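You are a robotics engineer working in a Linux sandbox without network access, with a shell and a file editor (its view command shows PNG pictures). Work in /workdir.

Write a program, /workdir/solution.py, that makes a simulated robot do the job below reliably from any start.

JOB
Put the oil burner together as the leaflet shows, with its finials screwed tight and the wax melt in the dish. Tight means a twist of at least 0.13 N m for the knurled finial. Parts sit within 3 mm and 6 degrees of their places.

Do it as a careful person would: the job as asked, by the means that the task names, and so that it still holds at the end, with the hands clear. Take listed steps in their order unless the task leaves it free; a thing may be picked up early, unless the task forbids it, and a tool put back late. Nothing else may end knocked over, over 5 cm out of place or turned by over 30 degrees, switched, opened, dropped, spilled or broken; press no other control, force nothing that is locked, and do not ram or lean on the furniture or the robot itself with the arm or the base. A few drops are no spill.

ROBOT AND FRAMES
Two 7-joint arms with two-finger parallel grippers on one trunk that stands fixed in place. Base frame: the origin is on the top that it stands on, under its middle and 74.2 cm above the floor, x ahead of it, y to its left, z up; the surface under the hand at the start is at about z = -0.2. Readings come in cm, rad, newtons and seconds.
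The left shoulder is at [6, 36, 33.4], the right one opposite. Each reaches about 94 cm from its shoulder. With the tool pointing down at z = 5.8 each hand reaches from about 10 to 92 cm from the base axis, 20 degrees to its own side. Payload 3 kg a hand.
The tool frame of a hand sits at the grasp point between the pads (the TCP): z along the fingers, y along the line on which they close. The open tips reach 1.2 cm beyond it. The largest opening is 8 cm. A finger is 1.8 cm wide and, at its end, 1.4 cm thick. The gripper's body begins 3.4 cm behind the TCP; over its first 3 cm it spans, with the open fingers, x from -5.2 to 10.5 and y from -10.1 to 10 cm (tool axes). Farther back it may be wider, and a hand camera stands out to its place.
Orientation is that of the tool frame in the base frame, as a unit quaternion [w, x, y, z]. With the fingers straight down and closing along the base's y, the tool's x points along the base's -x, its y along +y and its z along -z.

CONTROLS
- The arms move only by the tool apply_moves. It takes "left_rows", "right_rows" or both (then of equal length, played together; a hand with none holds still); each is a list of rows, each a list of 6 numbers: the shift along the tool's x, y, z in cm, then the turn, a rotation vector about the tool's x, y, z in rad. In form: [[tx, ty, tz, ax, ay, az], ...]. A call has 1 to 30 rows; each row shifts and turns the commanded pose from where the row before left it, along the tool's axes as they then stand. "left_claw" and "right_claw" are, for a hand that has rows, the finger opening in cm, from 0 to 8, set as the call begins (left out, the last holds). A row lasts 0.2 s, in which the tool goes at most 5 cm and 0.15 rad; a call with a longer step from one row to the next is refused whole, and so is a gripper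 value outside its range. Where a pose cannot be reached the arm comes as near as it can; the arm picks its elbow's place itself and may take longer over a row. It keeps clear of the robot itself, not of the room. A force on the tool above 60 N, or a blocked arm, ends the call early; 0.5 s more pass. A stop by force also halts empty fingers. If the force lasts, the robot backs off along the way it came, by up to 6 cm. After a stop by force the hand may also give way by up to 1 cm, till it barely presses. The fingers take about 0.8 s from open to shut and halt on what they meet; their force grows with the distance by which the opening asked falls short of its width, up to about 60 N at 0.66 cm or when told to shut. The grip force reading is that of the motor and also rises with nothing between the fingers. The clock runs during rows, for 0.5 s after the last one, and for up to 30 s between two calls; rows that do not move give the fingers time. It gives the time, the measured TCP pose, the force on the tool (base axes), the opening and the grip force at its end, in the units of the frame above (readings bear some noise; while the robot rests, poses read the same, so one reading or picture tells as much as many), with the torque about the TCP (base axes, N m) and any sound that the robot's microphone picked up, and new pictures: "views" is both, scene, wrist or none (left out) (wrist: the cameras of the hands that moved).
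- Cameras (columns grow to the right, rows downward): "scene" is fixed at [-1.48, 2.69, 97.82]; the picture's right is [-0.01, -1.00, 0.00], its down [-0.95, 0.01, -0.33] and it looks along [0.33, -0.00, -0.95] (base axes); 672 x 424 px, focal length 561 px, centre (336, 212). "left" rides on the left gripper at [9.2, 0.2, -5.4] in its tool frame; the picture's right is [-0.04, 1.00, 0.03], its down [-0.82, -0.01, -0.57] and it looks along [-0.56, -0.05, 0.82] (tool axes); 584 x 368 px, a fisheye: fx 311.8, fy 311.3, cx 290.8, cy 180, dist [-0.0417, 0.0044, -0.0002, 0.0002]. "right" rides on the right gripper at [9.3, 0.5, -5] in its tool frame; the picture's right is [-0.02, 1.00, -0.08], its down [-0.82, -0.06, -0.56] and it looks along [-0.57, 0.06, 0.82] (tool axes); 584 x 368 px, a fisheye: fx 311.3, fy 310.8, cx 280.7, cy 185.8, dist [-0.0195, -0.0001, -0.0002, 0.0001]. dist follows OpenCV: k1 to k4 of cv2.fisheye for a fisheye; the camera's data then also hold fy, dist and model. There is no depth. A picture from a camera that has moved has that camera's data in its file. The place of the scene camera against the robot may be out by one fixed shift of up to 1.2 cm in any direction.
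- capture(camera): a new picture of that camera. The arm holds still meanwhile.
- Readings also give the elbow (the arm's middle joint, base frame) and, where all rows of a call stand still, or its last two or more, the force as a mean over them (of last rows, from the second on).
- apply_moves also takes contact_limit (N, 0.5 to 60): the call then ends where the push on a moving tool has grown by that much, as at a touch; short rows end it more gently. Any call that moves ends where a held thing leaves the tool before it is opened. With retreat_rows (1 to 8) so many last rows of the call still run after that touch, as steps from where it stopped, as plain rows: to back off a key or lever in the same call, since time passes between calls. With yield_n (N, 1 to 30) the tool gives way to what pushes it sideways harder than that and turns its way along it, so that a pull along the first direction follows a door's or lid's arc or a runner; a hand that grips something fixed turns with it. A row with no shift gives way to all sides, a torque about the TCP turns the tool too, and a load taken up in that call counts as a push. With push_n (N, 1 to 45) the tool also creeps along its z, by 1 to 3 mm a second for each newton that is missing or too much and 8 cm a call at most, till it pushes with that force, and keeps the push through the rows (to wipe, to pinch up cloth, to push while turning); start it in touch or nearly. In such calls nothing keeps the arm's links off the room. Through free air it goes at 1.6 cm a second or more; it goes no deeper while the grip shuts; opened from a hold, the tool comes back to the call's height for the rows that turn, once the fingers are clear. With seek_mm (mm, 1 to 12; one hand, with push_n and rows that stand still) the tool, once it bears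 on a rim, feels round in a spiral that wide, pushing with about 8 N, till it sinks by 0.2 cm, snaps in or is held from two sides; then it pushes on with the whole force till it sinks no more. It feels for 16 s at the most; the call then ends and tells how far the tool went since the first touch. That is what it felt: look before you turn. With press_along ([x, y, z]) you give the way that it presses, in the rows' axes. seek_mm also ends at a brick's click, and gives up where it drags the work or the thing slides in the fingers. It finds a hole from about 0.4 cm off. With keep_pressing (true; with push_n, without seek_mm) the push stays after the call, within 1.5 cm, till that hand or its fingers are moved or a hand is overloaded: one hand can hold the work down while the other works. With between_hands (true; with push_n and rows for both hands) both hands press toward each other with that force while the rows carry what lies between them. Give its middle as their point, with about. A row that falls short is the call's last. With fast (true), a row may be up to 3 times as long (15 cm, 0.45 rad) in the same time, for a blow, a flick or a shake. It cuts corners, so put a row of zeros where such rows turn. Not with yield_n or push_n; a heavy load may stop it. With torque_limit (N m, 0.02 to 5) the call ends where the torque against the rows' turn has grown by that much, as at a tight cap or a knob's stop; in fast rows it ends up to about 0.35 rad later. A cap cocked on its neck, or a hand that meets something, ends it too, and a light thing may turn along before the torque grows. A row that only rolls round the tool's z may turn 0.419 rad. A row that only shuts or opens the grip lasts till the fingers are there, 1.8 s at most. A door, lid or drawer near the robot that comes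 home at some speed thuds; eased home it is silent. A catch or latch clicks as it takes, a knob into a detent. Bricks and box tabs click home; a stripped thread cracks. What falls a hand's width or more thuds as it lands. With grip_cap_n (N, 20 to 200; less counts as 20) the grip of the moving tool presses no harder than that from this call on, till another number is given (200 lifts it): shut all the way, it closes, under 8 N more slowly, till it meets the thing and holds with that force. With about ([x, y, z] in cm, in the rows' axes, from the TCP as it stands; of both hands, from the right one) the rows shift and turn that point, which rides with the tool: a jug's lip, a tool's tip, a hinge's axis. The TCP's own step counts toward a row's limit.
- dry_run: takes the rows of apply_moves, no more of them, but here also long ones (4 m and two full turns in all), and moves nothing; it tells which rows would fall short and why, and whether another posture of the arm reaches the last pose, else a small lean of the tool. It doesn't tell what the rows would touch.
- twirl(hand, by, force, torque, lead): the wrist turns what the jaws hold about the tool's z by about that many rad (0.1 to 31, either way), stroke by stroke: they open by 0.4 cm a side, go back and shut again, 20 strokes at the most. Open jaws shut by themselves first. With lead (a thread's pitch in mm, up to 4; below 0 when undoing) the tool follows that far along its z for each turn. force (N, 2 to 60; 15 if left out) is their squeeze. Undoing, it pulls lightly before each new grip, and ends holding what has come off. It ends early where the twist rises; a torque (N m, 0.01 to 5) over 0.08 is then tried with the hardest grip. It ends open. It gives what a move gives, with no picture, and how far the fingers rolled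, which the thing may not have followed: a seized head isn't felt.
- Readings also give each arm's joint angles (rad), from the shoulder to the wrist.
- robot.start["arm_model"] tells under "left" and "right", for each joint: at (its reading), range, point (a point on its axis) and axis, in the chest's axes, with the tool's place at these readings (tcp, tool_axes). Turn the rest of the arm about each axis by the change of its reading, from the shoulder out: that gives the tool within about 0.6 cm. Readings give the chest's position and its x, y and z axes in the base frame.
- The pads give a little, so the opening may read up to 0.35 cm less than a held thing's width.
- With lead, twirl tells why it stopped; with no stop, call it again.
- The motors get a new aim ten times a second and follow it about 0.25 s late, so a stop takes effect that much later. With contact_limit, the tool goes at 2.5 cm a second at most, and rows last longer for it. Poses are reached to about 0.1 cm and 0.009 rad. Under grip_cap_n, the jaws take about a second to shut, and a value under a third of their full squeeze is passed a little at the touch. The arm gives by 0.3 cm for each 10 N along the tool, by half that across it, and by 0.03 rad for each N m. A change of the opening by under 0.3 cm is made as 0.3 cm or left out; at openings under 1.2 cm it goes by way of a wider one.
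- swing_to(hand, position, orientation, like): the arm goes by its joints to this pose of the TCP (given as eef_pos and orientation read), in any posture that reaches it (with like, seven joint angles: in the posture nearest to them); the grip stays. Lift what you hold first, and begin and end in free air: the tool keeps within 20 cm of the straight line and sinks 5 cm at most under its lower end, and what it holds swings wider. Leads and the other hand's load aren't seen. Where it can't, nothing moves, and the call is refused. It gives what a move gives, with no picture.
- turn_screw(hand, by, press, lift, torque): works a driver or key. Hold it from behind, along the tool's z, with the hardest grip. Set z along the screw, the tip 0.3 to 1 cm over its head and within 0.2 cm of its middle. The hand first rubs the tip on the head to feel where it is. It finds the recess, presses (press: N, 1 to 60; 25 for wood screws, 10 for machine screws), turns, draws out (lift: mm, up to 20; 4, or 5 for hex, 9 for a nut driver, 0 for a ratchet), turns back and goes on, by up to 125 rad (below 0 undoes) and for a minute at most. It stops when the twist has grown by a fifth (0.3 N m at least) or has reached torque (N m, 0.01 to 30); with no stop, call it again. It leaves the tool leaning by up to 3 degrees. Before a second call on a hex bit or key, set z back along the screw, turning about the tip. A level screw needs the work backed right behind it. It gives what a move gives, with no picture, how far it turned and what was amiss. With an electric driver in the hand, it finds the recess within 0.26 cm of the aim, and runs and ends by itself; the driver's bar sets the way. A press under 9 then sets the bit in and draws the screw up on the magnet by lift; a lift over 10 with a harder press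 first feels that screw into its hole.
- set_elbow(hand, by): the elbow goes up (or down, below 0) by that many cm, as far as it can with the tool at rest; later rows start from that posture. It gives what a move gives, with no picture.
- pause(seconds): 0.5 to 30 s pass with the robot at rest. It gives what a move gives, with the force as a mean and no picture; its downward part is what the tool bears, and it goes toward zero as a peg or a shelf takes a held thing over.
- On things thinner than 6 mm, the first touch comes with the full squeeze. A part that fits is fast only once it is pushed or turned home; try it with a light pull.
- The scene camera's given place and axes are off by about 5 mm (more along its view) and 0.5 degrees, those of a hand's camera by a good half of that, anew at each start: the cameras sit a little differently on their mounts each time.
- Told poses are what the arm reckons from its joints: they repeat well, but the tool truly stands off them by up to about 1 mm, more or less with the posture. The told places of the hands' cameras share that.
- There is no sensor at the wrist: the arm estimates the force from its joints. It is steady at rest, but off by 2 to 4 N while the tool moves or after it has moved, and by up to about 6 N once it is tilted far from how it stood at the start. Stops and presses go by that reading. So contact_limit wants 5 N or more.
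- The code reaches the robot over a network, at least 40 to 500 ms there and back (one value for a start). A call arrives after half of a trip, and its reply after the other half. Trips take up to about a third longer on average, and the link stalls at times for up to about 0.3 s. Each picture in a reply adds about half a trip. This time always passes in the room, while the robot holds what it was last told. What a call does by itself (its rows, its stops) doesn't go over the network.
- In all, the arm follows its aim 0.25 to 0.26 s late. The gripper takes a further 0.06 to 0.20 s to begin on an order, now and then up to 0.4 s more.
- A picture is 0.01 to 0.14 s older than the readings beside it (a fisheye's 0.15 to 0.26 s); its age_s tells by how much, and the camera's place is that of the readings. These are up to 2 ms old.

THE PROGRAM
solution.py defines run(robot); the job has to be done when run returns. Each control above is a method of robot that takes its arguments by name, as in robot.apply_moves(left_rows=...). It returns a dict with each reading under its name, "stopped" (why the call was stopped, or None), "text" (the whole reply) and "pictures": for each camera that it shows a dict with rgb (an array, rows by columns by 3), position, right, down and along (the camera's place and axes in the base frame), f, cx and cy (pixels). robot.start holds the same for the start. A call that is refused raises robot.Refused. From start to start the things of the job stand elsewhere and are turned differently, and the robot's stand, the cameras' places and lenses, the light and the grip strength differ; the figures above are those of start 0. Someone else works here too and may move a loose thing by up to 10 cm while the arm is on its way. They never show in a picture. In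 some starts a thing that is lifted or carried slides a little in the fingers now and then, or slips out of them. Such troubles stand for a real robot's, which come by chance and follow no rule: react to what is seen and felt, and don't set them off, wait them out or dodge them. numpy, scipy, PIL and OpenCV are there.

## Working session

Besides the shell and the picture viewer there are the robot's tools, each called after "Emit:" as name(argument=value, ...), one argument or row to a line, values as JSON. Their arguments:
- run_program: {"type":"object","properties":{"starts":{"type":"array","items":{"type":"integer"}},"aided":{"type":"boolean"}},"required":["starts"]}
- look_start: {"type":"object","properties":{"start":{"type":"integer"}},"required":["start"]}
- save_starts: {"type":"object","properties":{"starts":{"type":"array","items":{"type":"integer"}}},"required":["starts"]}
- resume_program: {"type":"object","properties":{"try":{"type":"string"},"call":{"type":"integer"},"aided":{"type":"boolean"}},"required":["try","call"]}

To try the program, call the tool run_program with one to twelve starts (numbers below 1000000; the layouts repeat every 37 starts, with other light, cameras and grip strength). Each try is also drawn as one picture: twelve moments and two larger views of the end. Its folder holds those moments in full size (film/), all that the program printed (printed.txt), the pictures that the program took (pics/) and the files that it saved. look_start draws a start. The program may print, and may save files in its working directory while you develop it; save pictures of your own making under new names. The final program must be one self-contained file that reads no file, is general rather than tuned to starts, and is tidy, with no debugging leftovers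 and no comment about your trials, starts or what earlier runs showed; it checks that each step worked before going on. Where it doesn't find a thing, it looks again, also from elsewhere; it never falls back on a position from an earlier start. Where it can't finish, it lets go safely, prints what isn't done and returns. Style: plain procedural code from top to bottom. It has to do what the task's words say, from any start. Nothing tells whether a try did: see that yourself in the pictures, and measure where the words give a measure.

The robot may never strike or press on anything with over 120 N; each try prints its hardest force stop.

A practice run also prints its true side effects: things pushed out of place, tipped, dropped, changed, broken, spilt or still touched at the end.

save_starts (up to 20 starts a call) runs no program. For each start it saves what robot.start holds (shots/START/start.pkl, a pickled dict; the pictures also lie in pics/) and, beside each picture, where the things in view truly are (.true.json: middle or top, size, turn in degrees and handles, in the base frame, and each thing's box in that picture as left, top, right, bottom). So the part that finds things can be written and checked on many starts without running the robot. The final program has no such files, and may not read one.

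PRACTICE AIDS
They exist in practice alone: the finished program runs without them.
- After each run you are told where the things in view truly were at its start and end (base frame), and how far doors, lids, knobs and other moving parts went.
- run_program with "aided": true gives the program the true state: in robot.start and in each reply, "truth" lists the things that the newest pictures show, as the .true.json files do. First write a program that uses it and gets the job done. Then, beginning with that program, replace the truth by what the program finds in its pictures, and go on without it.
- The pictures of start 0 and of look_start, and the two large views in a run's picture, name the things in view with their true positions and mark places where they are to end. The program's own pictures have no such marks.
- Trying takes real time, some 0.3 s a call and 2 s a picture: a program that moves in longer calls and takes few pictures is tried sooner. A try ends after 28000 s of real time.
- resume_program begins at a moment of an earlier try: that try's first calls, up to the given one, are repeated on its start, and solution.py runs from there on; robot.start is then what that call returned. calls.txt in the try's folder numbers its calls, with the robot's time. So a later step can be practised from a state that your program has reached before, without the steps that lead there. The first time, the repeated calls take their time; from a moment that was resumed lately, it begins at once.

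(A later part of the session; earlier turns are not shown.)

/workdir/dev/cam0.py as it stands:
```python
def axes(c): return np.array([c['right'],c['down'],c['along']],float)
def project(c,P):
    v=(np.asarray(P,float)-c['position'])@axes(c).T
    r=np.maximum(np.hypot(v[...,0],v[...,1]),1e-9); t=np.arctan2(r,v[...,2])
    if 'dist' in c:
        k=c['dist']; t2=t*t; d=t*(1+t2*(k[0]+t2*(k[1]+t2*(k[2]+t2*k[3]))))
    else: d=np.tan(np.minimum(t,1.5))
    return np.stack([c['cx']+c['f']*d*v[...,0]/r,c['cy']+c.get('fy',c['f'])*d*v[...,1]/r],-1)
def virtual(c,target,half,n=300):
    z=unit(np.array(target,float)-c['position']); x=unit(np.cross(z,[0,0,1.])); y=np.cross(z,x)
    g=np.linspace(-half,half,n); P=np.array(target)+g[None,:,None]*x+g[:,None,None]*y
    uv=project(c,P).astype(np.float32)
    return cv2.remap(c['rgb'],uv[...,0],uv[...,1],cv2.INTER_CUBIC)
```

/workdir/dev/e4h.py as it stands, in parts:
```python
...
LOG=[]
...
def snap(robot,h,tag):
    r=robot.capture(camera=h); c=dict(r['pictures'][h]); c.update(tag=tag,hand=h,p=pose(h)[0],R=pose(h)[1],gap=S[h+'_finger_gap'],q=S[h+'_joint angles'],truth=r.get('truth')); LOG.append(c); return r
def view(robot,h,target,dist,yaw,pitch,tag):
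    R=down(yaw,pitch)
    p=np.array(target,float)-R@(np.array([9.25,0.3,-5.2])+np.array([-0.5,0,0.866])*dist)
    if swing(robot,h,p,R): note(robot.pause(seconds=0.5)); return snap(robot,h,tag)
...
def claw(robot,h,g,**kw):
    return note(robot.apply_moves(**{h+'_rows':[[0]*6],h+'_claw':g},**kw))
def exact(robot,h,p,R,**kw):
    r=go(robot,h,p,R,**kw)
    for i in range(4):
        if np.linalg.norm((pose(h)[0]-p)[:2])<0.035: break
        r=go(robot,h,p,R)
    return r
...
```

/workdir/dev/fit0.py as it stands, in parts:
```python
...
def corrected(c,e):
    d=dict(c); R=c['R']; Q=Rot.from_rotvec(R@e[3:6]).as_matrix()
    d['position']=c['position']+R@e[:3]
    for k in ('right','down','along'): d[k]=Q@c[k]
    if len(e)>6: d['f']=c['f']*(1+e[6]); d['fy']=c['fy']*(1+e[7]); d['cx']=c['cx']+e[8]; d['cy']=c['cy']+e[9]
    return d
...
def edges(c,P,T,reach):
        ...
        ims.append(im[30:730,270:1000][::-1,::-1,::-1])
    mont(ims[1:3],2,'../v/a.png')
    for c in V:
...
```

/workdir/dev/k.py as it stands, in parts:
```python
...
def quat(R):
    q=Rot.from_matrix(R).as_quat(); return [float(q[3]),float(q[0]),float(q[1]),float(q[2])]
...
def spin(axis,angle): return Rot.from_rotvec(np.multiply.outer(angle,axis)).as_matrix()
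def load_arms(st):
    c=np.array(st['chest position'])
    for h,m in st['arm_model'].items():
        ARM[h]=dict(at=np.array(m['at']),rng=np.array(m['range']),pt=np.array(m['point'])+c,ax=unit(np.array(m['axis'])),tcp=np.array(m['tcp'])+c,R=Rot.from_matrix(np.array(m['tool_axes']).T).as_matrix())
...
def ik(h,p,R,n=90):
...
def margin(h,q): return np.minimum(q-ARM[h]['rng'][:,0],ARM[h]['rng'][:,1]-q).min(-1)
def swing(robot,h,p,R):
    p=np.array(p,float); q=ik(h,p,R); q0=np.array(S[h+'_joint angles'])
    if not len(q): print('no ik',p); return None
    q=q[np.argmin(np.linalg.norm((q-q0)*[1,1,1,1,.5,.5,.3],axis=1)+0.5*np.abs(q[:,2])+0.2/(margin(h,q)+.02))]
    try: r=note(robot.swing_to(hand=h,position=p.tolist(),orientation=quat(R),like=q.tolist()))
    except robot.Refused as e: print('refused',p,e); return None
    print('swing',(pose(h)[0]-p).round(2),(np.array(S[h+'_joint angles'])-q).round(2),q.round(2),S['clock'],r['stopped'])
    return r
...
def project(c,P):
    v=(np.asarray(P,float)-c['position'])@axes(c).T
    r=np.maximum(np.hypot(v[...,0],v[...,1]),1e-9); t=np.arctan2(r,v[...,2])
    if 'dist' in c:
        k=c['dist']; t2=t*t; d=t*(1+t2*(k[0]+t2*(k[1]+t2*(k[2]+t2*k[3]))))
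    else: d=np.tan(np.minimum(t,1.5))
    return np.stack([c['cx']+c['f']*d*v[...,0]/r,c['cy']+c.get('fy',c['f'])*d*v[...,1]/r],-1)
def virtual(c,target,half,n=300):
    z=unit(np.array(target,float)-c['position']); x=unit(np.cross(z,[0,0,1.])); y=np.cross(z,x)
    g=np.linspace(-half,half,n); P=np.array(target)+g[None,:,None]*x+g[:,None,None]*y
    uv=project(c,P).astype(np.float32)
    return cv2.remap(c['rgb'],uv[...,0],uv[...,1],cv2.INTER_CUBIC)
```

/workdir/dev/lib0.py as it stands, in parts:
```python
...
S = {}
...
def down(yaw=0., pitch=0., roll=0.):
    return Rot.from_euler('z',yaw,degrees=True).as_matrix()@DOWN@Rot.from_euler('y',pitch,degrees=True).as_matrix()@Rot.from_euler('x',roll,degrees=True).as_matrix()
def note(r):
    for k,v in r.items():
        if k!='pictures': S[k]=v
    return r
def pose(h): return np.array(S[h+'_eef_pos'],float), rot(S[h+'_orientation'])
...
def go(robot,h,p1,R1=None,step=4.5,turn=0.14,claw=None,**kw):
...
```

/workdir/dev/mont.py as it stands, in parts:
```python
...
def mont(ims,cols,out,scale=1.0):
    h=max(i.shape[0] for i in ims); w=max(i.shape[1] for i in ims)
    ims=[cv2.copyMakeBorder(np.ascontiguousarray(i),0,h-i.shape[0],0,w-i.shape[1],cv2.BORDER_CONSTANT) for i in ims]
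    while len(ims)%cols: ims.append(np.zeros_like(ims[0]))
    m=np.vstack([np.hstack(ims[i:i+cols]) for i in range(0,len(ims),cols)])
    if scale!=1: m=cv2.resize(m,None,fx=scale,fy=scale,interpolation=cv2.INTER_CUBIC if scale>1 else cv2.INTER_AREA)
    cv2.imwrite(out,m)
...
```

Emit:
run_program(
  starts=[0],
  aided=true,
)

```text
start 0: the program ran to its end; ended at 126 s after 112 calls; force stops 4, the hardest at 73 N; side effects: none; picture: runs/006_start0/film.png
truly, at the start (base frame, cm): candle cup middle [25.7, -12.8, 1.5], turned -102.0 degrees; pink tea light middle [12.2, -11.7, 0.6], turned 45.0 degrees; glass wind shield middle [40.2, 13.8, 3.3], turned 165.0 degrees; brass dish ring middle [36.6, 24.3, 1.8], turned 89.0 degrees; wooden column middle [24.7, 17.7, 4.2], turned -57.0 degrees; wooden column middle [24.5, 23.3, 4.2], turned 152.0 degrees; wooden column middle [25.5, 26.8, 4.2], turned -128.0 degrees; ceramic dish middle [40.9, -31.4, 0.8], turned -69.0 degrees; lavender wax melt middle [27.0, -22.8, 1.5], turned -121.0 degrees; knurled finial middle [47.2, -14.4, 1.2], turned -7.0 degrees; knurled finial middle [40.8, -7.5, 1.7], turned -60.0 degrees; knurled finial middle [9.0, -21.7, 0.8], turned 62.0 degrees; oil burner leaflet middle [60.3, 9.4, 13.0], turned -88.0 degrees; clothes peg middle [86.8, -24.9, 11.3], turned 140.0 degrees; clothes peg jaw middle [87.5, -24.3, 11.3], turned to -0.0 degrees (shut 0.0, open 21.0); laundry detergent middle [61.0, -42.7, 14.1], turned 69.0 degrees
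truly, at the end (base frame, cm): candle cup middle [26.8, 5.4, 3.0], turned -106.0 degrees; pink tea light middle [26.7, 5.4, 4.0], turned -45.0 degrees; glass wind shield middle [31.2, 6.3, 5.8], turned -174.0 degrees; brass dish ring middle [34.4, 24.4, 1.8], turned 88.0 degrees; wooden column middle [22.7, 18.2, 4.2], turned -58.0 degrees; wooden column middle [22.5, 23.8, 4.2], turned 150.0 degrees; wooden column middle [23.6, 27.3, 4.2], turned -129.0 degrees; ceramic dish middle [40.9, -31.4, 0.8], turned -69.0 degrees; lavender wax melt middle [24.2, -22.4, 1.5], turned -122.0 degrees; knurled finial middle [46.5, -14.4, 0.8], turned -12.0 degrees; knurled finial middle [38.3, -7.3, 1.7], turned -61.0 degrees; knurled finial middle [9.0, -21.7, 0.8], turned 62.0 degrees; marble burner base middle [26.8, 5.5, 5.7], turned -88.0 degrees; green work board middle [30.2, 5.5, 0.9], turned -88.0 degrees; oil burner leaflet middle [60.3, 9.4, 13.0], turned -88.0 degrees; starch box middle [22.2, 49.9, 6.3], turned 123.0 degrees
truly, parts that move: clothes peg jaw turns from 0 (shut) to 21 (open) degrees: -0 at the start, -0 to -0 on the way, -0 at the end
 0.    0.01] [ 1.31  0.04 -0.25  2.37  0.    0.88 -0.05] 82.7 None
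   T [('light', [29.2, 5.0, 18.8], 0, -42.0)]
stopped stopped in row 3 (right hand): the force on the tool changed by as much as was asked; the commanded pose now lies on the row's line, as far along as the tool got
set 88.0 [29.22, 5.03, 5.99] F [0.2, 0.4, -0.4] M [-0.1, 0.12, -0.12] g 3.3 23.0 ['stops so far: 3, the hardest at 73 N', "stopped in row 3 (right hand): the force on the tool changed by as much as was asked; the commanded pose now lies on the row's line, as far along as the tool got"]
   T [('light', [29.2, 5.0, 4.7], 0, -43.0), ('base', [29.6, 5.8, 5.7], 0, -87.0)]
open 89.3 [29.21, 5.04, 5.98] F [0.2, 0.3, -0.3] M [-0.08, 0.13, -0.13] g 4.11 0.0 ['stops so far: 3, the hardest at 73 N']
   T [('light', [29.5, 5.5, 4.5], 19, -40.0), ('base', [29.6, 5.8, 5.7], 0, -87.0)]
refused [40.2 13.8 20. ] it found no way there; nothing moved
grip 106.1 [40.12, 13.87, 5.03] F [-0.2, 0.1, 0.2] M [-0.05, -0.03, -0.12] g 4.99 23.5 ['stops so far: 3, the hardest at 73 N']
lift 107.7 [40.2, 13.28, 19.0] F [5.0, -1.9, -19.1] M [-1.51, 0.72, -0.43] g 4.99 23.8 ['stops so far: 3, the hardest at 73 N']
swing [11.85  6.66 -0.26] [-0.66  0.35  0.54 -0.48 -0.01  0.17  0.9 ] [ 1.31  0.04 -0.25  2.37  0.    0.88 -0.05] 109.1 stopped (right hand): the force on the tool passed its limit at 60 N (the readings are from after the stop); the commanded pose is now the measured one
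   T [('shield', [41.4, 11.6, 18.1], 4, 170.0)]
stopped stopped in row 6 (left hand): the arm was blocked (hand on the other arm); the commanded pose is now the measured one
stopped stopped in row 5 (left hand): the arm was blocked (hand on the other arm); the commanded pose is now the measured one
stopped stopped in row 3 (right hand): the force on the tool changed by as much as was asked; the commanded pose now lies on the row's line, as far along as the tool got
set 122.0 [29.17, 4.9, 7.61] F [0.5, 0.6, 3.5] M [0.1, 0.06, -0.06] g 5.02 22.6 ['stops so far: 6, the hardest at 73 N', "stopped in row 3 (right hand): the force on the tool changed by as much as was asked; the commanded pose now lies on the row's line, as far along as the tool got"]
   T [('shield', [29.4, 5.4, 7.4], 3, -129.0), ('base', [26.8, 5.5, 5.7], 0, -88.0)]
open 123.2 [29.18, 4.9, 7.49] F [0.2, 0.4, 0.7] M [-0.02, 0.02, -0.01] g 5.8 0.3 ['stops so far: 6, the hardest at 73 N']
   T [('shield', [31.2, 6.3, 5.8], 35, -174.0), ('base', [26.8, 5.5, 5.7], 0, -88.0)]
```

```bash
cd /workdir; grep -v ^swing runs/006_start0/printed.txt | head -34 | cut -c1-330; python3 dev/mont.py 6 4 0.75 7:
```

```text
0.1391731009600654
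stopped stopped in row 12 (right hand): the force on the tool changed by as much as was asked; the commanded pose now lies on the row's line, as far along as the tool got
down 11.2 [29.11, 4.81, 7.03] F [-0.2, 0.4, 0.6] M [0.08, 0.04, -0.05] g 4.99 0.1 ["stopped in row 12 (right hand): the force on the tool changed by as much as was asked; the commanded pose now lies on the row's line, as far along as the tool got"]
   T [('base', [29.3, 5.1, 5.7], 0, -87.0)]
stopped stopped in row 3 (right hand): the force on the tool changed by as much as was asked; the commanded pose now lies on the row's line, as far along as the tool got
side 12.6 [29.16, 4.85, 7.07] F [-0.9, -0.1, 0.8] M [0.18, -0.08, -0.13] g 4.99 0.0 ["stopped in row 3 (right hand): the force on the tool changed by as much as was asked; the commanded pose now lies on the row's line, as far along as the tool got"]
0.16579943173330955
   T [('base', [29.3, 5.1, 5.7], 0, -87.0)]
side 18.1 [28.31, 3.19, 7.13] F [-0.2, -0.8, -0.3] M [-0.03, -0.07, -0.08] g 4.99 0.1 []
2.030762186664615
   T [('base', [29.3, 5.1, 5.7], 0, -87.0)]
0.0
stopped stopped in row 17 (right hand): the force on the tool passed its limit at 60 N (the readings are from after the stop); the commanded pose is now the measured one
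down 26.9 [28.85, 4.21, 3.97] F [0.1, -0.5, 2.3] M [0.0, -0.14, 0.07] g 5.02 0.1 ['stops so far: 1, the hardest at 60 N', 'stopped in row 17 (right hand): the force on the tool passed its limit at 60 N (the readings are from after the stop); the commanded pose is now the measured one']
   T [('base', [29.3, 5.1, 5.7], 0, -87.0)]
stopped stopped in row 14 (right hand): the force on the tool changed by as much as was asked; the commanded pose now lies on the row's line, as far along as the tool got
side 30.3 [29.33, 5.21, 3.95] F [-1.2, -1.1, 0.3] M [0.19, -0.14, 0.05] g 4.99 0.1 ['stops so far: 1, the hardest at 60 N', "stopped in row 14 (right hand): the force on the tool changed by as much as was asked; the commanded pose now lies on the row's line, as far along as the tool got"]
-0.23214130193022522
   T [('base', [29.3, 5.1, 5.7], 0, -87.0)]
stopped stopped in row 18 (right hand): the force on the tool changed by as much as was asked; the commanded pose now lies on the row's line, as far along as the tool got
side 35.8 [28.15, 2.87, 4.0] F [0.0, 0.6, 0.6] M [0.0, -0.15, 0.02] g 4.99 0.1 ['stops so far: 1, the hardest at 60 N', "stopped in row 18 (right hand): the force on the tool changed by as much as was asked; the commanded pose now lies on the row's line, as far along as the tool got"]
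2.3885227543632204
   T [('base', [29.2, 5.0, 5.7], 0, -87.0)]
grip 49.4 [25.69, -12.78, 2.29] F [0.5, -0.2, 0.1] M [0.21, 0.01, 0.03] g 4.11 21.5 ['stops so far: 1, the hardest at 60 N']
lift 51.2 [25.64, -12.8, 19.98] F [0.6, -1.0, -0.1] M [0.08, 0.04, -0.08] g 4.11 21.5 ['stops so far: 1, the hardest at 60 N']
   T [('cup', [29.2, 5.0, 19.3], 1, -102.0)]
stopped stopped in row 6 (right hand): the force on the tool passed its limit at 73 N (the readings are from after the stop); the commanded pose is now the measured one
stopped stopped in row 1 (right hand): the force on the tool passed its limit at 60 N (the readings are from after the stop); the commanded pose is now the measured one
stopped stopped in row 4 (right hand): the force on the tool changed by as much as was asked; the commanded pose now lies on the row's line, as far along as the tool got
set 64.2 [29.25, 5.11, 4.7] F [-2.2, -2.5, 0.6] M [0.1, -0.26, -0.3] g 4.11 20.6 ['stops so far: 3, the hardest at 73 N', "stopped in row 4 (right hand): the force on the tool changed by as much as was asked; the commanded pose now lies on the row's line, as far along as the tool got"]
   T [('cup', [29.3, 5.1, 3.9], 1, -102.0), ('base', [29.6, 5.8, 5.7], 0, -87.0)]
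open 65.8 [29.25, 5.11, 4.67] F [-0.1, 0.9, 0.1] M [-0.02, -0.04, -0.11] g 4.91 0.0 ['stops so far: 3, the hardest at 73 N']
   T [('cup', [29.3, 4.9, 3.4], 14, -102.0), ('base', [29.6, 5.8, 5.7], 0, -87.0)]
refused [ 12.2 -11.7  20. ] it found no way there; nothing moved
```

View /workdir/v/a.png

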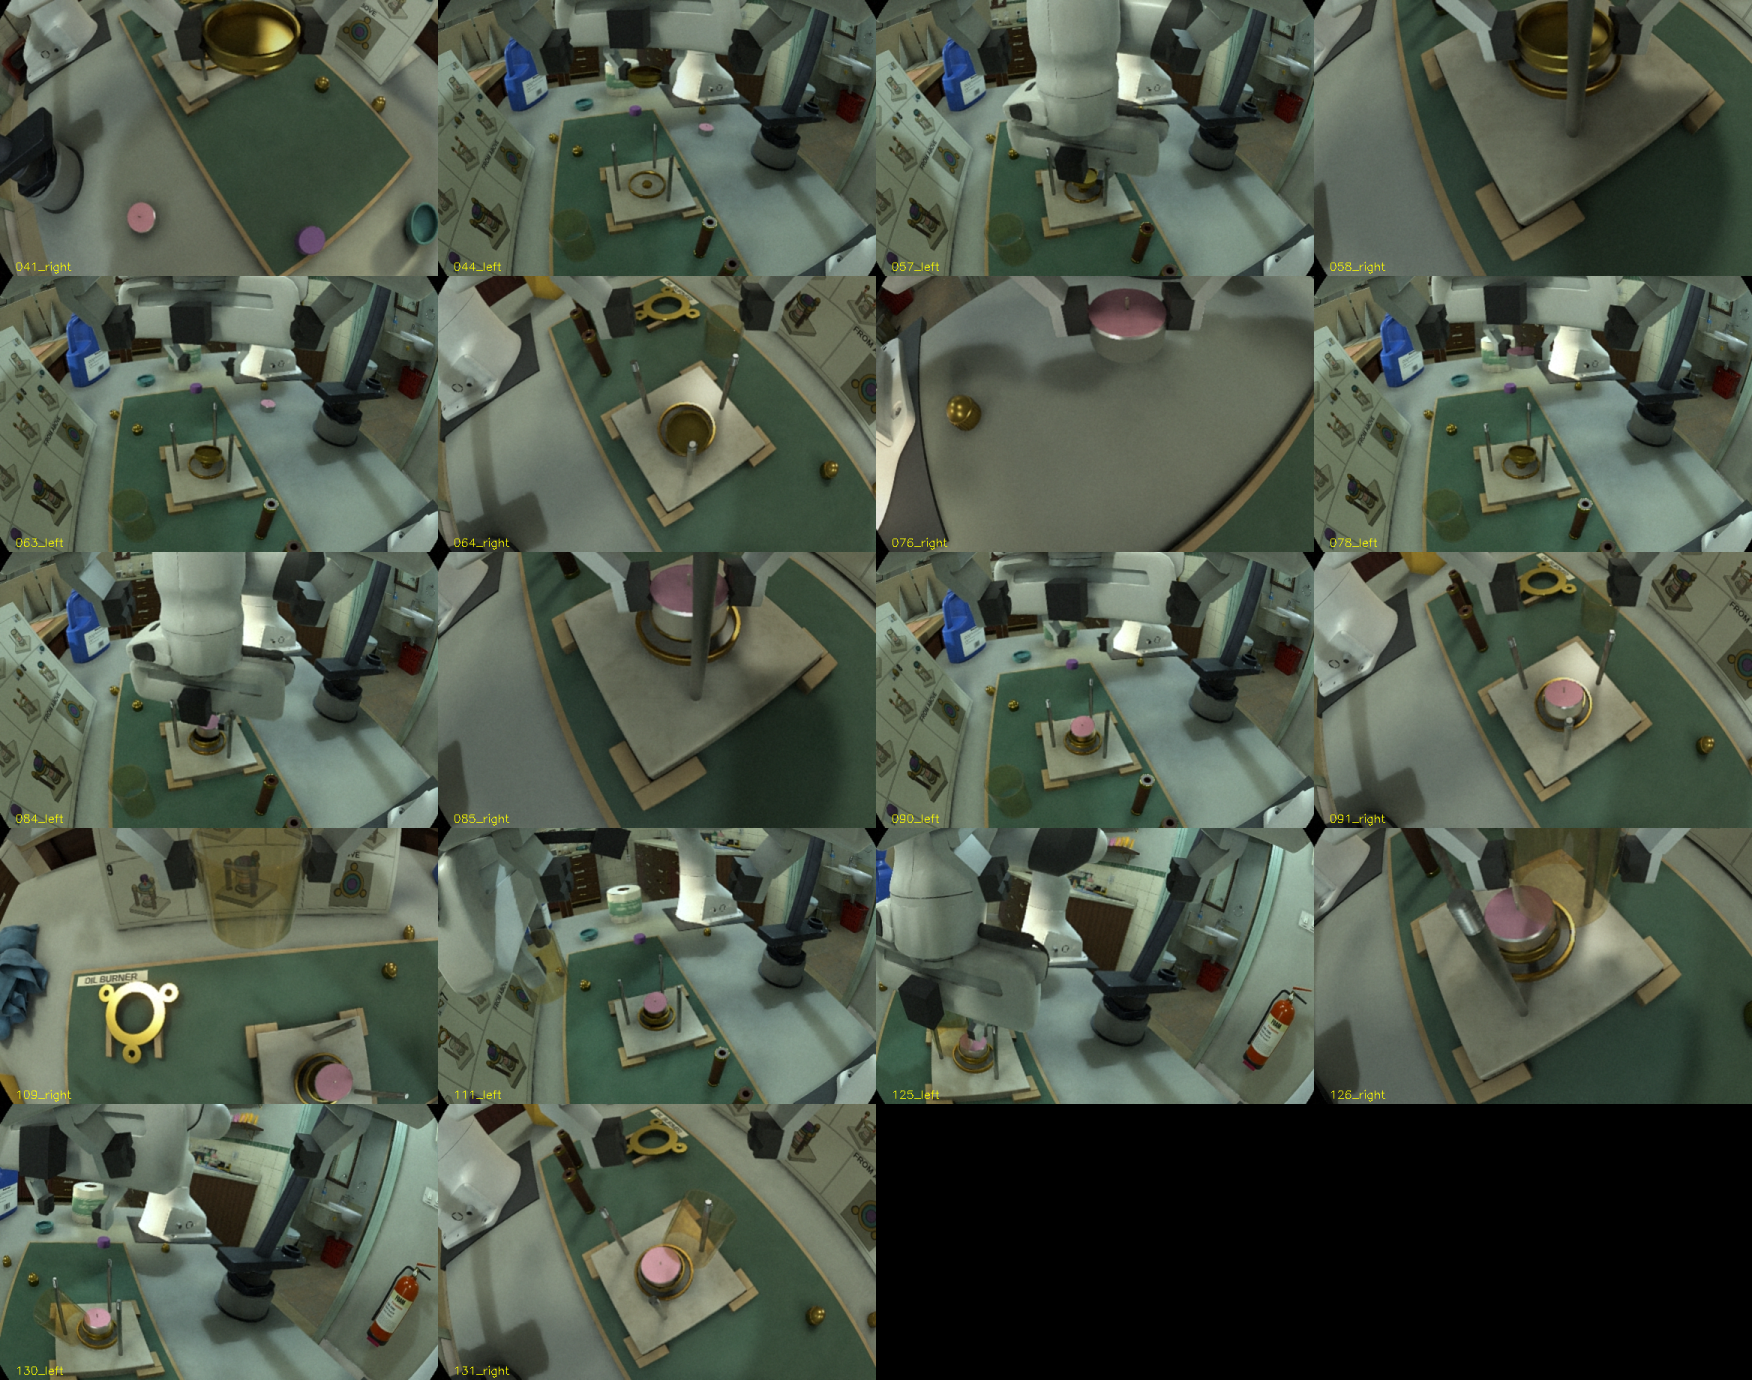

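```bash
cd /workdir
cat >> dev/e4h.py <<'E'
def show(tag,h,r=None,*names):
    extra=[l[:60] if l.startswith('stopped in') else l for l in r['text'].split('\n') if not l.startswith(('left_','right_','chest','clock','right joints','left joints','stops so'))] if r else ''
    p=pose(h)[0]
    print(tag,S['clock'],S[h+'_eef_pos'],'F',S[h+'_wrist_force'],'g',S[h+'_finger_gap'],S[h+'_finger_force'],extra,[(t['centre'],t['tilt'],t['yaw']) for t in r.get('truth',[]) if any(n in t['name'] for n in names) and np.hypot(*(t['centre']-p)[:2])<3])
def rod(k): return B+4.49*spin(Z,BY+k*2*np.pi/3)[:,0]+8.49*Z
def side(robot,h,n):
    swing(robot,h,[33,-3,21],down(90)); snap(robot,'left',n+' side')
def obs(robot): view(robot,'left',[33,-3,20],24,-90,-60,'obs')
def setdown(robot,h,n,p,R,z0,z1,x=np.zeros(3),open_=True,press=0):
    go(robot,h,np.r_[p[:2],19]+x*.4,R); go(robot,h,np.r_[p[:2],max(z0,9)]+x*.3,R,step=2); exact(robot,h,np.r_[p[:2],z0],R,step=1); snap(robot,h,n+' over')
    r=go(robot,h,np.r_[p[:2],z1],R,step=.15,contact_limit=6); show(n+' set',h,r,n)
    if press: r=note(robot.apply_moves(**{h+'_rows':[[0]*6]*6},push_n=press)); show(n+' push',h,r,n)
    if open_:
        r=claw(robot,h,min(8,S[h+'_finger_gap']+.8)); show('open',h,r,n)
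        go(robot,h,pose(h)[0]+5*Z+x*.3,R,step=1.5); go(robot,h,np.r_[p[:2],18],R); r=snap(robot,h,n+' done'); show('done',h,r,n,'base')
def pick(robot,h,p,R,g0,cap=25):
    p=np.array(p,float)
    go(robot,h,np.r_[pose(h)[0][:2],20])
    if not swing(robot,h,np.r_[p[:2],18],R): go(robot,h,np.r_[p[:2],18],R)
    go(robot,h,p+7*Z,R,claw=g0); snap(robot,h,'pre'); go(robot,h,p+2*Z,R); exact(robot,h,p,R,step=1)
    r=claw(robot,h,0,grip_cap_n=cap); show('grip',h,r)
    r=go(robot,h,np.r_[p[:2],21],step=3); snap(robot,h,'held')
E
sed -i "s/if r\['stopped'\]: print('stopped',r\['stopped'\]); break/if r['stopped']: break/" dev/lib0.py; cat dev/lib0.py dev/kin0.py dev/cam0.py > dev/k.py
cat > dev/e5.py <<'E'
def run(robot):
  try:
    r=note(robot.start); load_arms(r)
    h='right'
    go(robot,h,[40,-15,28],down(30)); obs(robot)
    R=down(63,-10); x=down(63)[:,0]
    pick(robot,h,[25.7,-12.8,2.75],down(63,-10),6.5); side(robot,h,'cup'); setdown(robot,h,'cup',B,R,5.4,3.7,x,press=10)
    pick(robot,h,[12.2,-11.7,2.05],down(100,-10),6); side(robot,h,'light'); setdown(robot,h,'light',B,R,6.6,4.2,x)
    swing(robot,'left',[30,62,35],down(0))
    pick(robot,h,[40.2,13.8,5.3],down(63,-10),7.5); setdown(robot,h,'shield',B,R,10,6.2,x,press=8)
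    for k,p,yaw in ((0,[24.7,17.7],90),(2,[24.5,23.3],90),(1,[25.5,26.8],90)):
        pick(robot,h,p+[7.0],down(yaw),4)
        R=down(90); q=rod(k); go(robot,h,q+10.4*Z,R); exact(robot,h,q+7.0*Z,R); snap(robot,h,'column over')
        r=go(robot,h,q+5.4*Z,R,step=.15,contact_limit=6); show('in',h,r,'column')
        if r['stopped']:
            r=note(robot.apply_moves(right_rows=[[0]*6]*3,push_n=8,seek_mm=4)); show('seek',h,r,'column')
        r=go(robot,h,q-1.5*Z,R,step=.4,contact_limit=8); show('slide',h,r,'column')
        r=go(robot,h,q-2.6*Z,R,step=.15,contact_limit=6); show('seat',h,r,'column')
        claw(robot,h,2.6); r=go(robot,h,q+8*Z,R); show('done',h,r,'column')
    pick(robot,h,[36.6,24.3,2.2],down(0),8,25) if False else None
    for yaw in (0,60,120): view(robot,h,[36.6,24.3,1.8],19,yaw,0,'ring')
  finally:
    pickle.dump(LOG,open('log.pkl','wb'))
E
cat dev/k.py dev/e4h.py dev/e5.py > solution.py
```

```text
(no output)
```

Emit:
run_program(
  starts=[0],
  aided=true,
)

```text
start 0: the program ran to its end; ended at 212 s after 165 calls; force stops 0; side effects: ob light was dropped, not set down; picture: runs/007_start0/film.png
truly, at the start (base frame, cm): candle cup middle [25.7, -12.8, 1.5], turned -102.0 degrees; pink tea light middle [12.2, -11.7, 0.6], turned 45.0 degrees; glass wind shield middle [40.2, 13.8, 3.3], turned 165.0 degrees; brass dish ring middle [36.6, 24.3, 1.8], turned 89.0 degrees; wooden column middle [24.7, 17.7, 4.2], turned -57.0 degrees; wooden column middle [24.5, 23.3, 4.2], turned 152.0 degrees; wooden column middle [25.5, 26.8, 4.2], turned -128.0 degrees; ceramic dish middle [40.9, -31.4, 0.8], turned -69.0 degrees; lavender wax melt middle [27.0, -22.8, 1.5], turned -121.0 degrees; knurled finial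 middle [47.2, -14.4, 1.2], turned -7.0 degrees; knurled finial middle [40.8, -7.5, 1.7], turned -60.0 degrees; knurled finial middle [9.0, -21.7, 0.8], turned 62.0 degrees; oil burner leaflet middle [60.3, 9.4, 13.0], turned -88.0 degrees; clothes peg middle [86.8, -24.9, 11.3], turned 140.0 degrees; clothes peg jaw middle [87.5, -24.3, 11.3], turned to -0.0 degrees (shut 0.0, open 21.0); laundry detergent middle [61.0, -42.7, 14.1], turned 69.0 degrees
truly, at the end (base frame, cm): candle cup middle [25.7, -12.8, 1.5], turned -102.0 degrees; pink tea light middle [22.6, -3.2, 2.0], turned 18.0 degrees; glass wind shield middle [29.2, 5.1, 4.8], turned 165.0 degrees; brass dish ring middle [36.6, 24.4, 1.8], turned 89.0 degrees; wooden column middle [33.7, 5.3, 5.7], turned -58.0 degrees; wooden column middle [27.2, 1.0, 5.7], turned 153.0 degrees; wooden column middle [26.7, 8.8, 5.7], turned -127.0 degrees; ceramic dish middle [40.9, -31.4, 0.8], turned -69.0 degrees; lavender wax melt middle [27.0, -22.8, 1.5], turned -121.0 degrees; knurled finial middle [47.2, -14.3, 1.2], turned -8.0 degrees; knurled finial middle [40.8, -7.5, 1.7], turned -60.0 degrees; knurled finial middle [9.0, -21.7, 0.8], turned 62.0 degrees; green work board middle [32.6, 5.2, 0.9], turned -87.0 degrees; marble burner base middle [29.2, 5.0, 5.7], turned -87.0 degrees; oil burner leaflet middle [60.3, 9.4, 13.0], turned -88.0 degrees; starch box middle [22.2, 49.9, 6.3], turned 123.0 degrees
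truly, parts that move: clothes peg jaw turns from 0 (shut) to 21 (open) degrees: -0 at the start, -0 to -0 on the way, -0 at the end
hield push 114.0 [29.29, 5.18, 6.87] F [-1.1, -1.4, 7.1] g 4.97 23.6 [] [([29.3, 5.2, 4.8], 0, 164.0)]
open 115.4 [29.29, 5.18, 6.87] F [0.1, -0.1, 1.2] g 5.77 0.0 [] [([29.3, 5.2, 4.8], 0, 164.0)]
done 117.9 [29.23, 5.01, 17.96] F [0.3, 0.1, -0.1] g 5.77 0.0 ['taken'] [([29.3, 5.2, 4.8], 0, 164.0), ([29.2, 5.1, 5.7], 0, -87.0)]
swing [-0.08  0.06 -0.04] [-0.05 -0.04  0.06  0.   -0.06 -0.03  0.04] [ 2.26  0.53 -1.07  2.11  0.62  0.86 -0.75] 120.8 None
grip 126.4 [24.69, 17.71, 6.99] F [0.0, 0.4, 1.0] g 1.48 22.2 [] []
in 136.7 [33.69, 5.28, 15.96] F [-0.1, -0.6, 1.0] g 1.48 21.1 [] [([33.7, 5.3, 13.2], 0, -58.0)]
slide 140.8 [33.72, 5.24, 9.11] F [-0.3, 0.0, 0.4] g 1.48 21.4 [] [([33.7, 5.2, 6.3], 0, -59.0)]
seat 142.7 [33.79, 5.28, 8.65] F [0.7, 0.5, 1.2] g 1.48 20.8 ['stopped in row 6 (right hand): the force on the tool changed'] [([33.8, 5.3, 5.9], 0, -59.0)]
done 144.8 [33.71, 5.21, 18.64] F [-0.1, 0.1, -0.1] g 2.6 0.1 [] [([33.7, 5.3, 5.7], 0, -58.0)]
refused [24.5 23.3 18. ] it found no way there; nothing moved
grip 154.6 [24.53, 23.29, 7.02] F [0.5, 0.0, 0.7] g 1.46 24.3 [] []
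in 164.9 [27.23, 1.04, 16.05] F [-0.7, 0.6, 0.4] g 1.46 23.7 [] [([27.2, 1.0, 13.2], 0, 153.0)]
slide 169.1 [27.24, 1.04, 8.96] F [-0.4, 1.2, -0.1] g 1.46 23.0 [] [([27.2, 1.0, 6.2], 0, 153.0)]
seat 170.9 [27.23, 1.07, 8.56] F [0.3, 0.3, 0.2] g 1.46 23.4 ['stopped in row 6 (right hand): the force on the tool changed'] [([27.2, 1.0, 5.8], 0, 153.0)]
done 173.7 [27.16, 0.95, 18.59] F [-0.2, 0.4, 0.3] g 2.55 0.0 [] [([27.2, 1.0, 5.7], 0, 153.0)]
refused [25.5 26.8 18. ] it found no way there; nothing moved
grip 183.5 [25.5, 26.8, 7.07] F [0.6, -0.7, 0.0] g 1.51 22.5 [] []
in 192.4 [26.82, 8.76, 16.02] F [0.0, 0.5, 0.8] g 1.51 21.6 [] [([26.8, 8.8, 13.2], 0, -128.0)]
slide 196.6 [26.84, 8.77, 9.27] F [-0.3, -1.1, 0.2] g 1.51 22.0 [] [([26.9, 8.8, 6.4], 0, -127.0)]
seat 198.6 [26.72, 8.77, 8.62] F [0.2, 0.3, 0.1] g 1.51 22.0 ['stopped in row 7 (right hand): the force on the tool changed'] [([26.7, 8.8, 5.7], 0, -127.0)]
done 200.8 [26.83, 8.67, 18.59] F [1.0, -0.1, -0.6] g 2.63 0.1 [] [([26.7, 8.8, 5.7], 0, -127.0)]
swing [0.01 0.03 0.04] [-0.01  0.    0.01 -0.   -0.01  0.    0.01] [ 0.97  0.62  0.15  1.72 -0.12  0.81  1.18] 203.7 None
swing [-0.01 -0.02 -0.03] [-0.02 -0.    0.02  0.   -0.02 -0.    0.01] [ 1.04  0.62  0.07  1.71 -0.05  0.81  0.08] 207.2 None
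swing [-0.03  0.02 -0.  ] [-0.02  0.    0.03 -0.   -0.02  0.01  0.01] [ 1.    0.63  0.11  1.69 -0.09  0.82 -0.95] 210.5 None
```

```bash
cd /workdir; d=$(ls -d runs/* | tail -1); echo $d; grep -v ^swing $d/printed.txt | head -22 | cut -c1-330; tail -1 $d/calls.txt
```

```text
runs/007_start0
grip 23.2 [25.83, -13.11, 6.16] F [-0.3, -0.8, 1.0] g 0.0 34.2 [] []
cup set 41.0 [29.26, 5.02, 4.08] F [-0.1, 0.7, 0.1] g 0.0 34.4 ['stopped in row 12 (right hand): the force on the tool change'] []
cup push 42.8 [29.29, 5.09, 4.07] F [-1.8, -2.9, 10.9] g 0.0 34.5 [] []
open 44.4 [29.29, 5.08, 4.07] F [0.1, 0.2, -1.2] g 0.81 0.1 [] []
done 47.0 [29.19, 5.08, 18.06] F [0.6, -0.3, -0.1] g 0.81 0.1 ['taken'] [([29.2, 5.1, 5.7], 0, -87.0)]
grip 63.0 [12.14, -11.71, 2.02] F [1.1, 0.9, -0.4] g 3.3 21.0 [] []
refused [33. -3. 21.] it found no way there; nothing moved
light set 79.3 [22.42, -3.01, 17.67] F [1.0, 0.0, 1.0] g 3.3 20.8 [] [([22.4, -2.9, 16.2], 3, 22.0)]
open 80.4 [22.42, -3.02, 17.67] F [1.0, 0.1, 1.2] g 4.08 0.1 ['heard: thud'] [([22.6, -3.2, 2.0], 22, 18.0)]
done 82.4 [22.55, -2.94, 20.48] F [0.2, 0.1, -0.4] g 4.08 0.1 ['taken'] [([22.6, -3.2, 2.0], 22, 18.0)]
grip 98.7 [40.15, 13.82, 5.33] F [0.7, 0.0, 1.1] g 4.97 24.0 [] []
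shield set 112.2 [29.3, 5.17, 6.87] F [0.4, -0.1, 1.4] g 4.97 23.9 ['stopped in row 24 (right hand): the force on the tool change'] [([29.3, 5.2, 4.8], 0, 164.0)]
shield push 114.0 [29.29, 5.18, 6.87] F [-1.1, -1.4, 7.1] g 4.97 23.6 [] [([29.3, 5.2, 4.8], 0, 164.0)]
open 115.4 [29.29, 5.18, 6.87] F [0.1, -0.1, 1.2] g 5.77 0.0 [] [([29.3, 5.2, 4.8], 0, 164.0)]
done 117.9 [29.23, 5.01, 17.96] F [0.3, 0.1, -0.1] g 5.77 0.0 ['taken'] [([29.3, 5.2, 4.8], 0, 164.0), ([29.2, 5.1, 5.7], 0, -87.0)]
grip 126.4 [24.69, 17.71, 6.99] F [0.0, 0.4, 1.0] g 1.48 22.2 [] []
in 136.7 [33.69, 5.28, 15.96] F [-0.1, -0.6, 1.0] g 1.48 21.1 [] [([33.7, 5.3, 13.2], 0, -58.0)]
slide 140.8 [33.72, 5.24, 9.11] F [-0.3, 0.0, 0.4] g 1.48 21.4 [] [([33.7, 5.2, 6.3], 0, -59.0)]
seat 142.7 [33.79, 5.28, 8.65] F [0.7, 0.5, 1.2] g 1.48 20.8 ['stopped in row 6 (right hand): the force on the tool changed'] [([33.8, 5.3, 5.9], 0, -59.0)]
done 144.8 [33.71, 5.21, 18.64] F [-0.1, 0.1, -0.1] g 2.6 0.1 [] [([33.7, 5.3, 5.7], 0, -58.0)]
refused [24.5 23.3 18. ] it found no way there; nothing moved
grip 154.6 [24.53, 23.29, 7.02] F [0.5, 0.0, 0.7] g 1.46 24.3 [] []
162 211.7 s capture
```

```bash
cd /workdir; grep -n swing runs/007_start0/printed.txt | head -5 | cut -c1-200; cd dev; cat > fit1.py <<'E'
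from fit0 import *
np.set_printoptions(precision=3,suppress=True,linewidth=200)
e=np.load('x0.npy')[15:21]
L=pickle.load(open('../runs/007_start0/log.pkl','rb'))
V=[corrected(c,e) for c in L if c['tag']=='ring']
def cont(x,eye):
    o=x[:3]; yaw,Ro,Ri,Rl,rl,rh,th=x[3:]; P=[];T=[]
    def circ(c,r,a,inner):
        u=np.c_[np.cos(a),np.sin(a),0*a]; p=c+r*u; facing=((eye-p)*u).sum(1)*(-1 if inner else 1)>0
        P.append(p-np.outer(facing,Z)*th); T.append(np.cross(Z,u))
    circ(o,Ri,np.linspace(0,6.2,40),True)
    for k in range(3):
        a=yaw+k*2*np.pi/3; c=o+Rl*spin(Z,a)[:,0]
        circ(o,Ro,a+np.linspace(.3,1.8,12),False); circ(c,rl,a+np.linspace(-2,2,12),False); circ(c,rh,np.linspace(0,5.7,10),True)
    return np.vstack(P),np.vstack(T)
x=np.r_[37.1,24.3,2,np.radians(179),3.6,2.2,4.5,1.0,.4,.4]
for reach,free in ((12,[0,1,2,3]),(8,[0,1,2,3]),(8,range(9)),(5,range(10)),(3,range(10)),(2,range(10))):
    free=list(free); obs=[edges(c,*cont(x,c['position']),reach) for c in V]
    def res(y):
        z=x.copy(); z[free]=y
        return np.concatenate([w*((project(c,cont(z,c['position'])[0])-uv)*n).sum(1) for c,(uv,n,w) in zip(V,obs)])
    r=least_squares(res,x[free],loss='cauchy',f_scale=reach/6); x[free]=r.x
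print(x,np.degrees(x[3]),np.median(np.abs(r.fun)))
ims=[virtual(c,x[:3],6,400)[:,:,::-1] for c in V]+[c['rgb'][::-1,::-1,::-1][:,92:492] for c in L if c['tag'] in('column over','shield over','shield done')][:4]+[c['rgb'][::-1,::-1,::-1][:,92:492] for c in L if c['tag']=='pre'][3:4]
mont(ims,4,'../v/a.png')
E
python3 fit1.py
```

```text
1:swing [-0.02  0.02  0.03] [ 0. -0. -0.  0.  0. -0. -0.] [ 0.54 -0.54 -0.11  2.97  1.48  0.85 -2.3 ] 5.7 None
2:swing [0.   0.03 0.  ] [ 0.07 -0.04 -0.04  0.01 -0.09 -0.02  0.1 ] [ 2.12 -0.23 -1.14  2.59  2.75 -0.5  -2.94] 12.6 None
4:swing [ 0.01 -0.05 -0.01] [-0.04  0.    0.04  0.    0.01  0.   -0.01] [ 1.19 -0.17 -0.31  2.61 -0.08  0.7  -0.62] 29.9 None
9:swing [-0.01 -0.01  0.  ] [ 0.06 -0.03 -0.03  0.01 -0.07 -0.01  0.08] [ 2.19 -0.34 -0.77  2.75  2.76 -0.5  -3.13] 52.8 None
15:swing [-0.03  0.07  0.07] [ 0.01 -0.   -0.01 -0.   -0.01 -0.    0.  ] [-0.56 -0.64 -0.24  2.62 -0.15  1.16 -0.69] 85.5 None
[37.562 24.313  1.971  3.13   3.593  2.365  4.479  1.059  0.385  0.131] 179.32178248193657 0.23751386512692899
```

View /workdir/v/a.png

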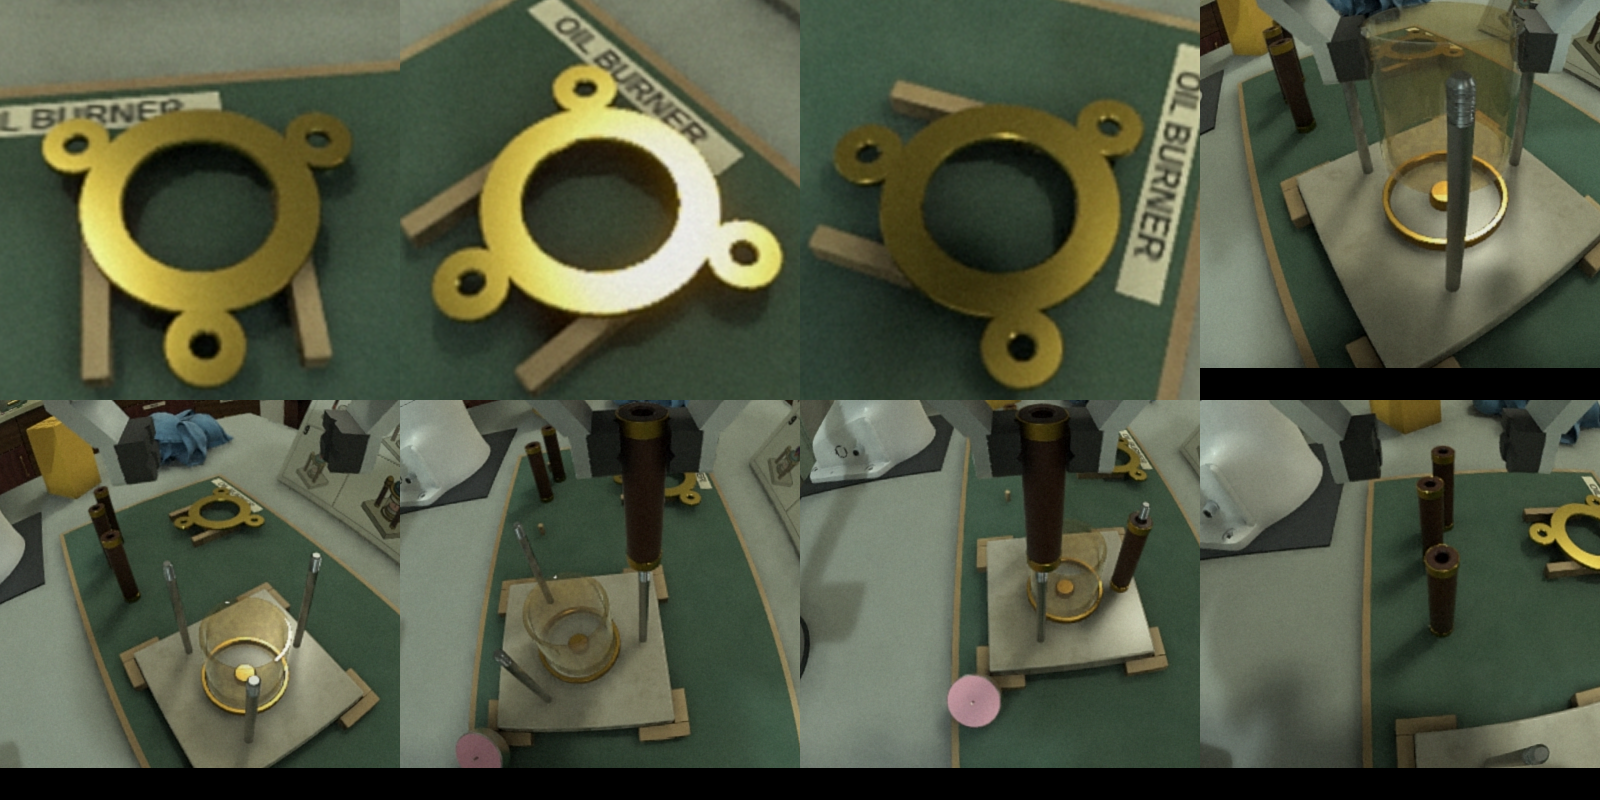

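```bash
cd /workdir
cat > dev/e6.py <<'E'
def swing(robot,h,p,R):
    p=np.array(p,float); q=ik(h,p,R); q0=np.array(S[h+'_joint angles'])
    q=q[np.argmin(0.3*np.linalg.norm((q-q0)*[1,1,1,1,.5,.5,.3],axis=1)+np.abs(q[:,2])+np.abs(q[:,4])+0.2/(margin(h,q)+.02))]
    try: return note(robot.swing_to(hand=h,position=p.tolist(),orientation=quat(R),like=q.tolist()))
    except robot.Refused as e: print('refused',p,e); return None
def run(robot):
  try:
    r=note(robot.start); print([k for k in r if not k.startswith(('left','right'))]); load_arms(r)
    h='right'
    R=down(-0.7)
    pick(robot,h,[37.56,24.31,2.3],R,8)
    R=down(2.92+60); go(robot,h,B+14*Z,R)
    setdown(robot,h,'ring',B,R,11.8,9.5,press=8)
    obs(robot)
    R=down(60); pick(robot,h,[40.8,-7.5,2.1],R,4); side(robot,h,'finial')
    q=rod(0); R=down(93); setdown(robot,h,'finial',q,R,12.6,11,open_=False)
    print(S['text'])
    for by in (3,6.28,12,20):
        r=note(robot.twirl(hand=h,by=by,lead=1.25,force=15,torque=0.2)); show('twirl',h,r,'finial'); print(S[h+'_orientation'],S[h+'_moment'])
        if 'twist' in r['text']: break
    go(robot,h,q+7*Z); snap(robot,h,'finial done')
    R=down(63,-10); x=down(63)[:,0]
    pick(robot,h,[40.9,-31.4,2.2],down(20,-10),8); side(robot,h,'dish'); setdown(robot,h,'dish',B,R,12.8,10.5)
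    pick(robot,h,[27,-22.8,3.0],down(0,10),6); side(robot,h,'melt'); setdown(robot,h,'melt',B,down(63,10),14,11)
    pick(robot,h,[25.7,-12.8,2.7],down(30,0),6); side(robot,h,'cup')
    go(robot,h,[33,-3,21],down(90,-60)); snap(robot,'left','cup under')
  finally:
    pickle.dump(LOG,open('log.pkl','wb'))
E
cat dev/k.py dev/e4h.py dev/e6.py > solution.py
```

```text
(no output)
```

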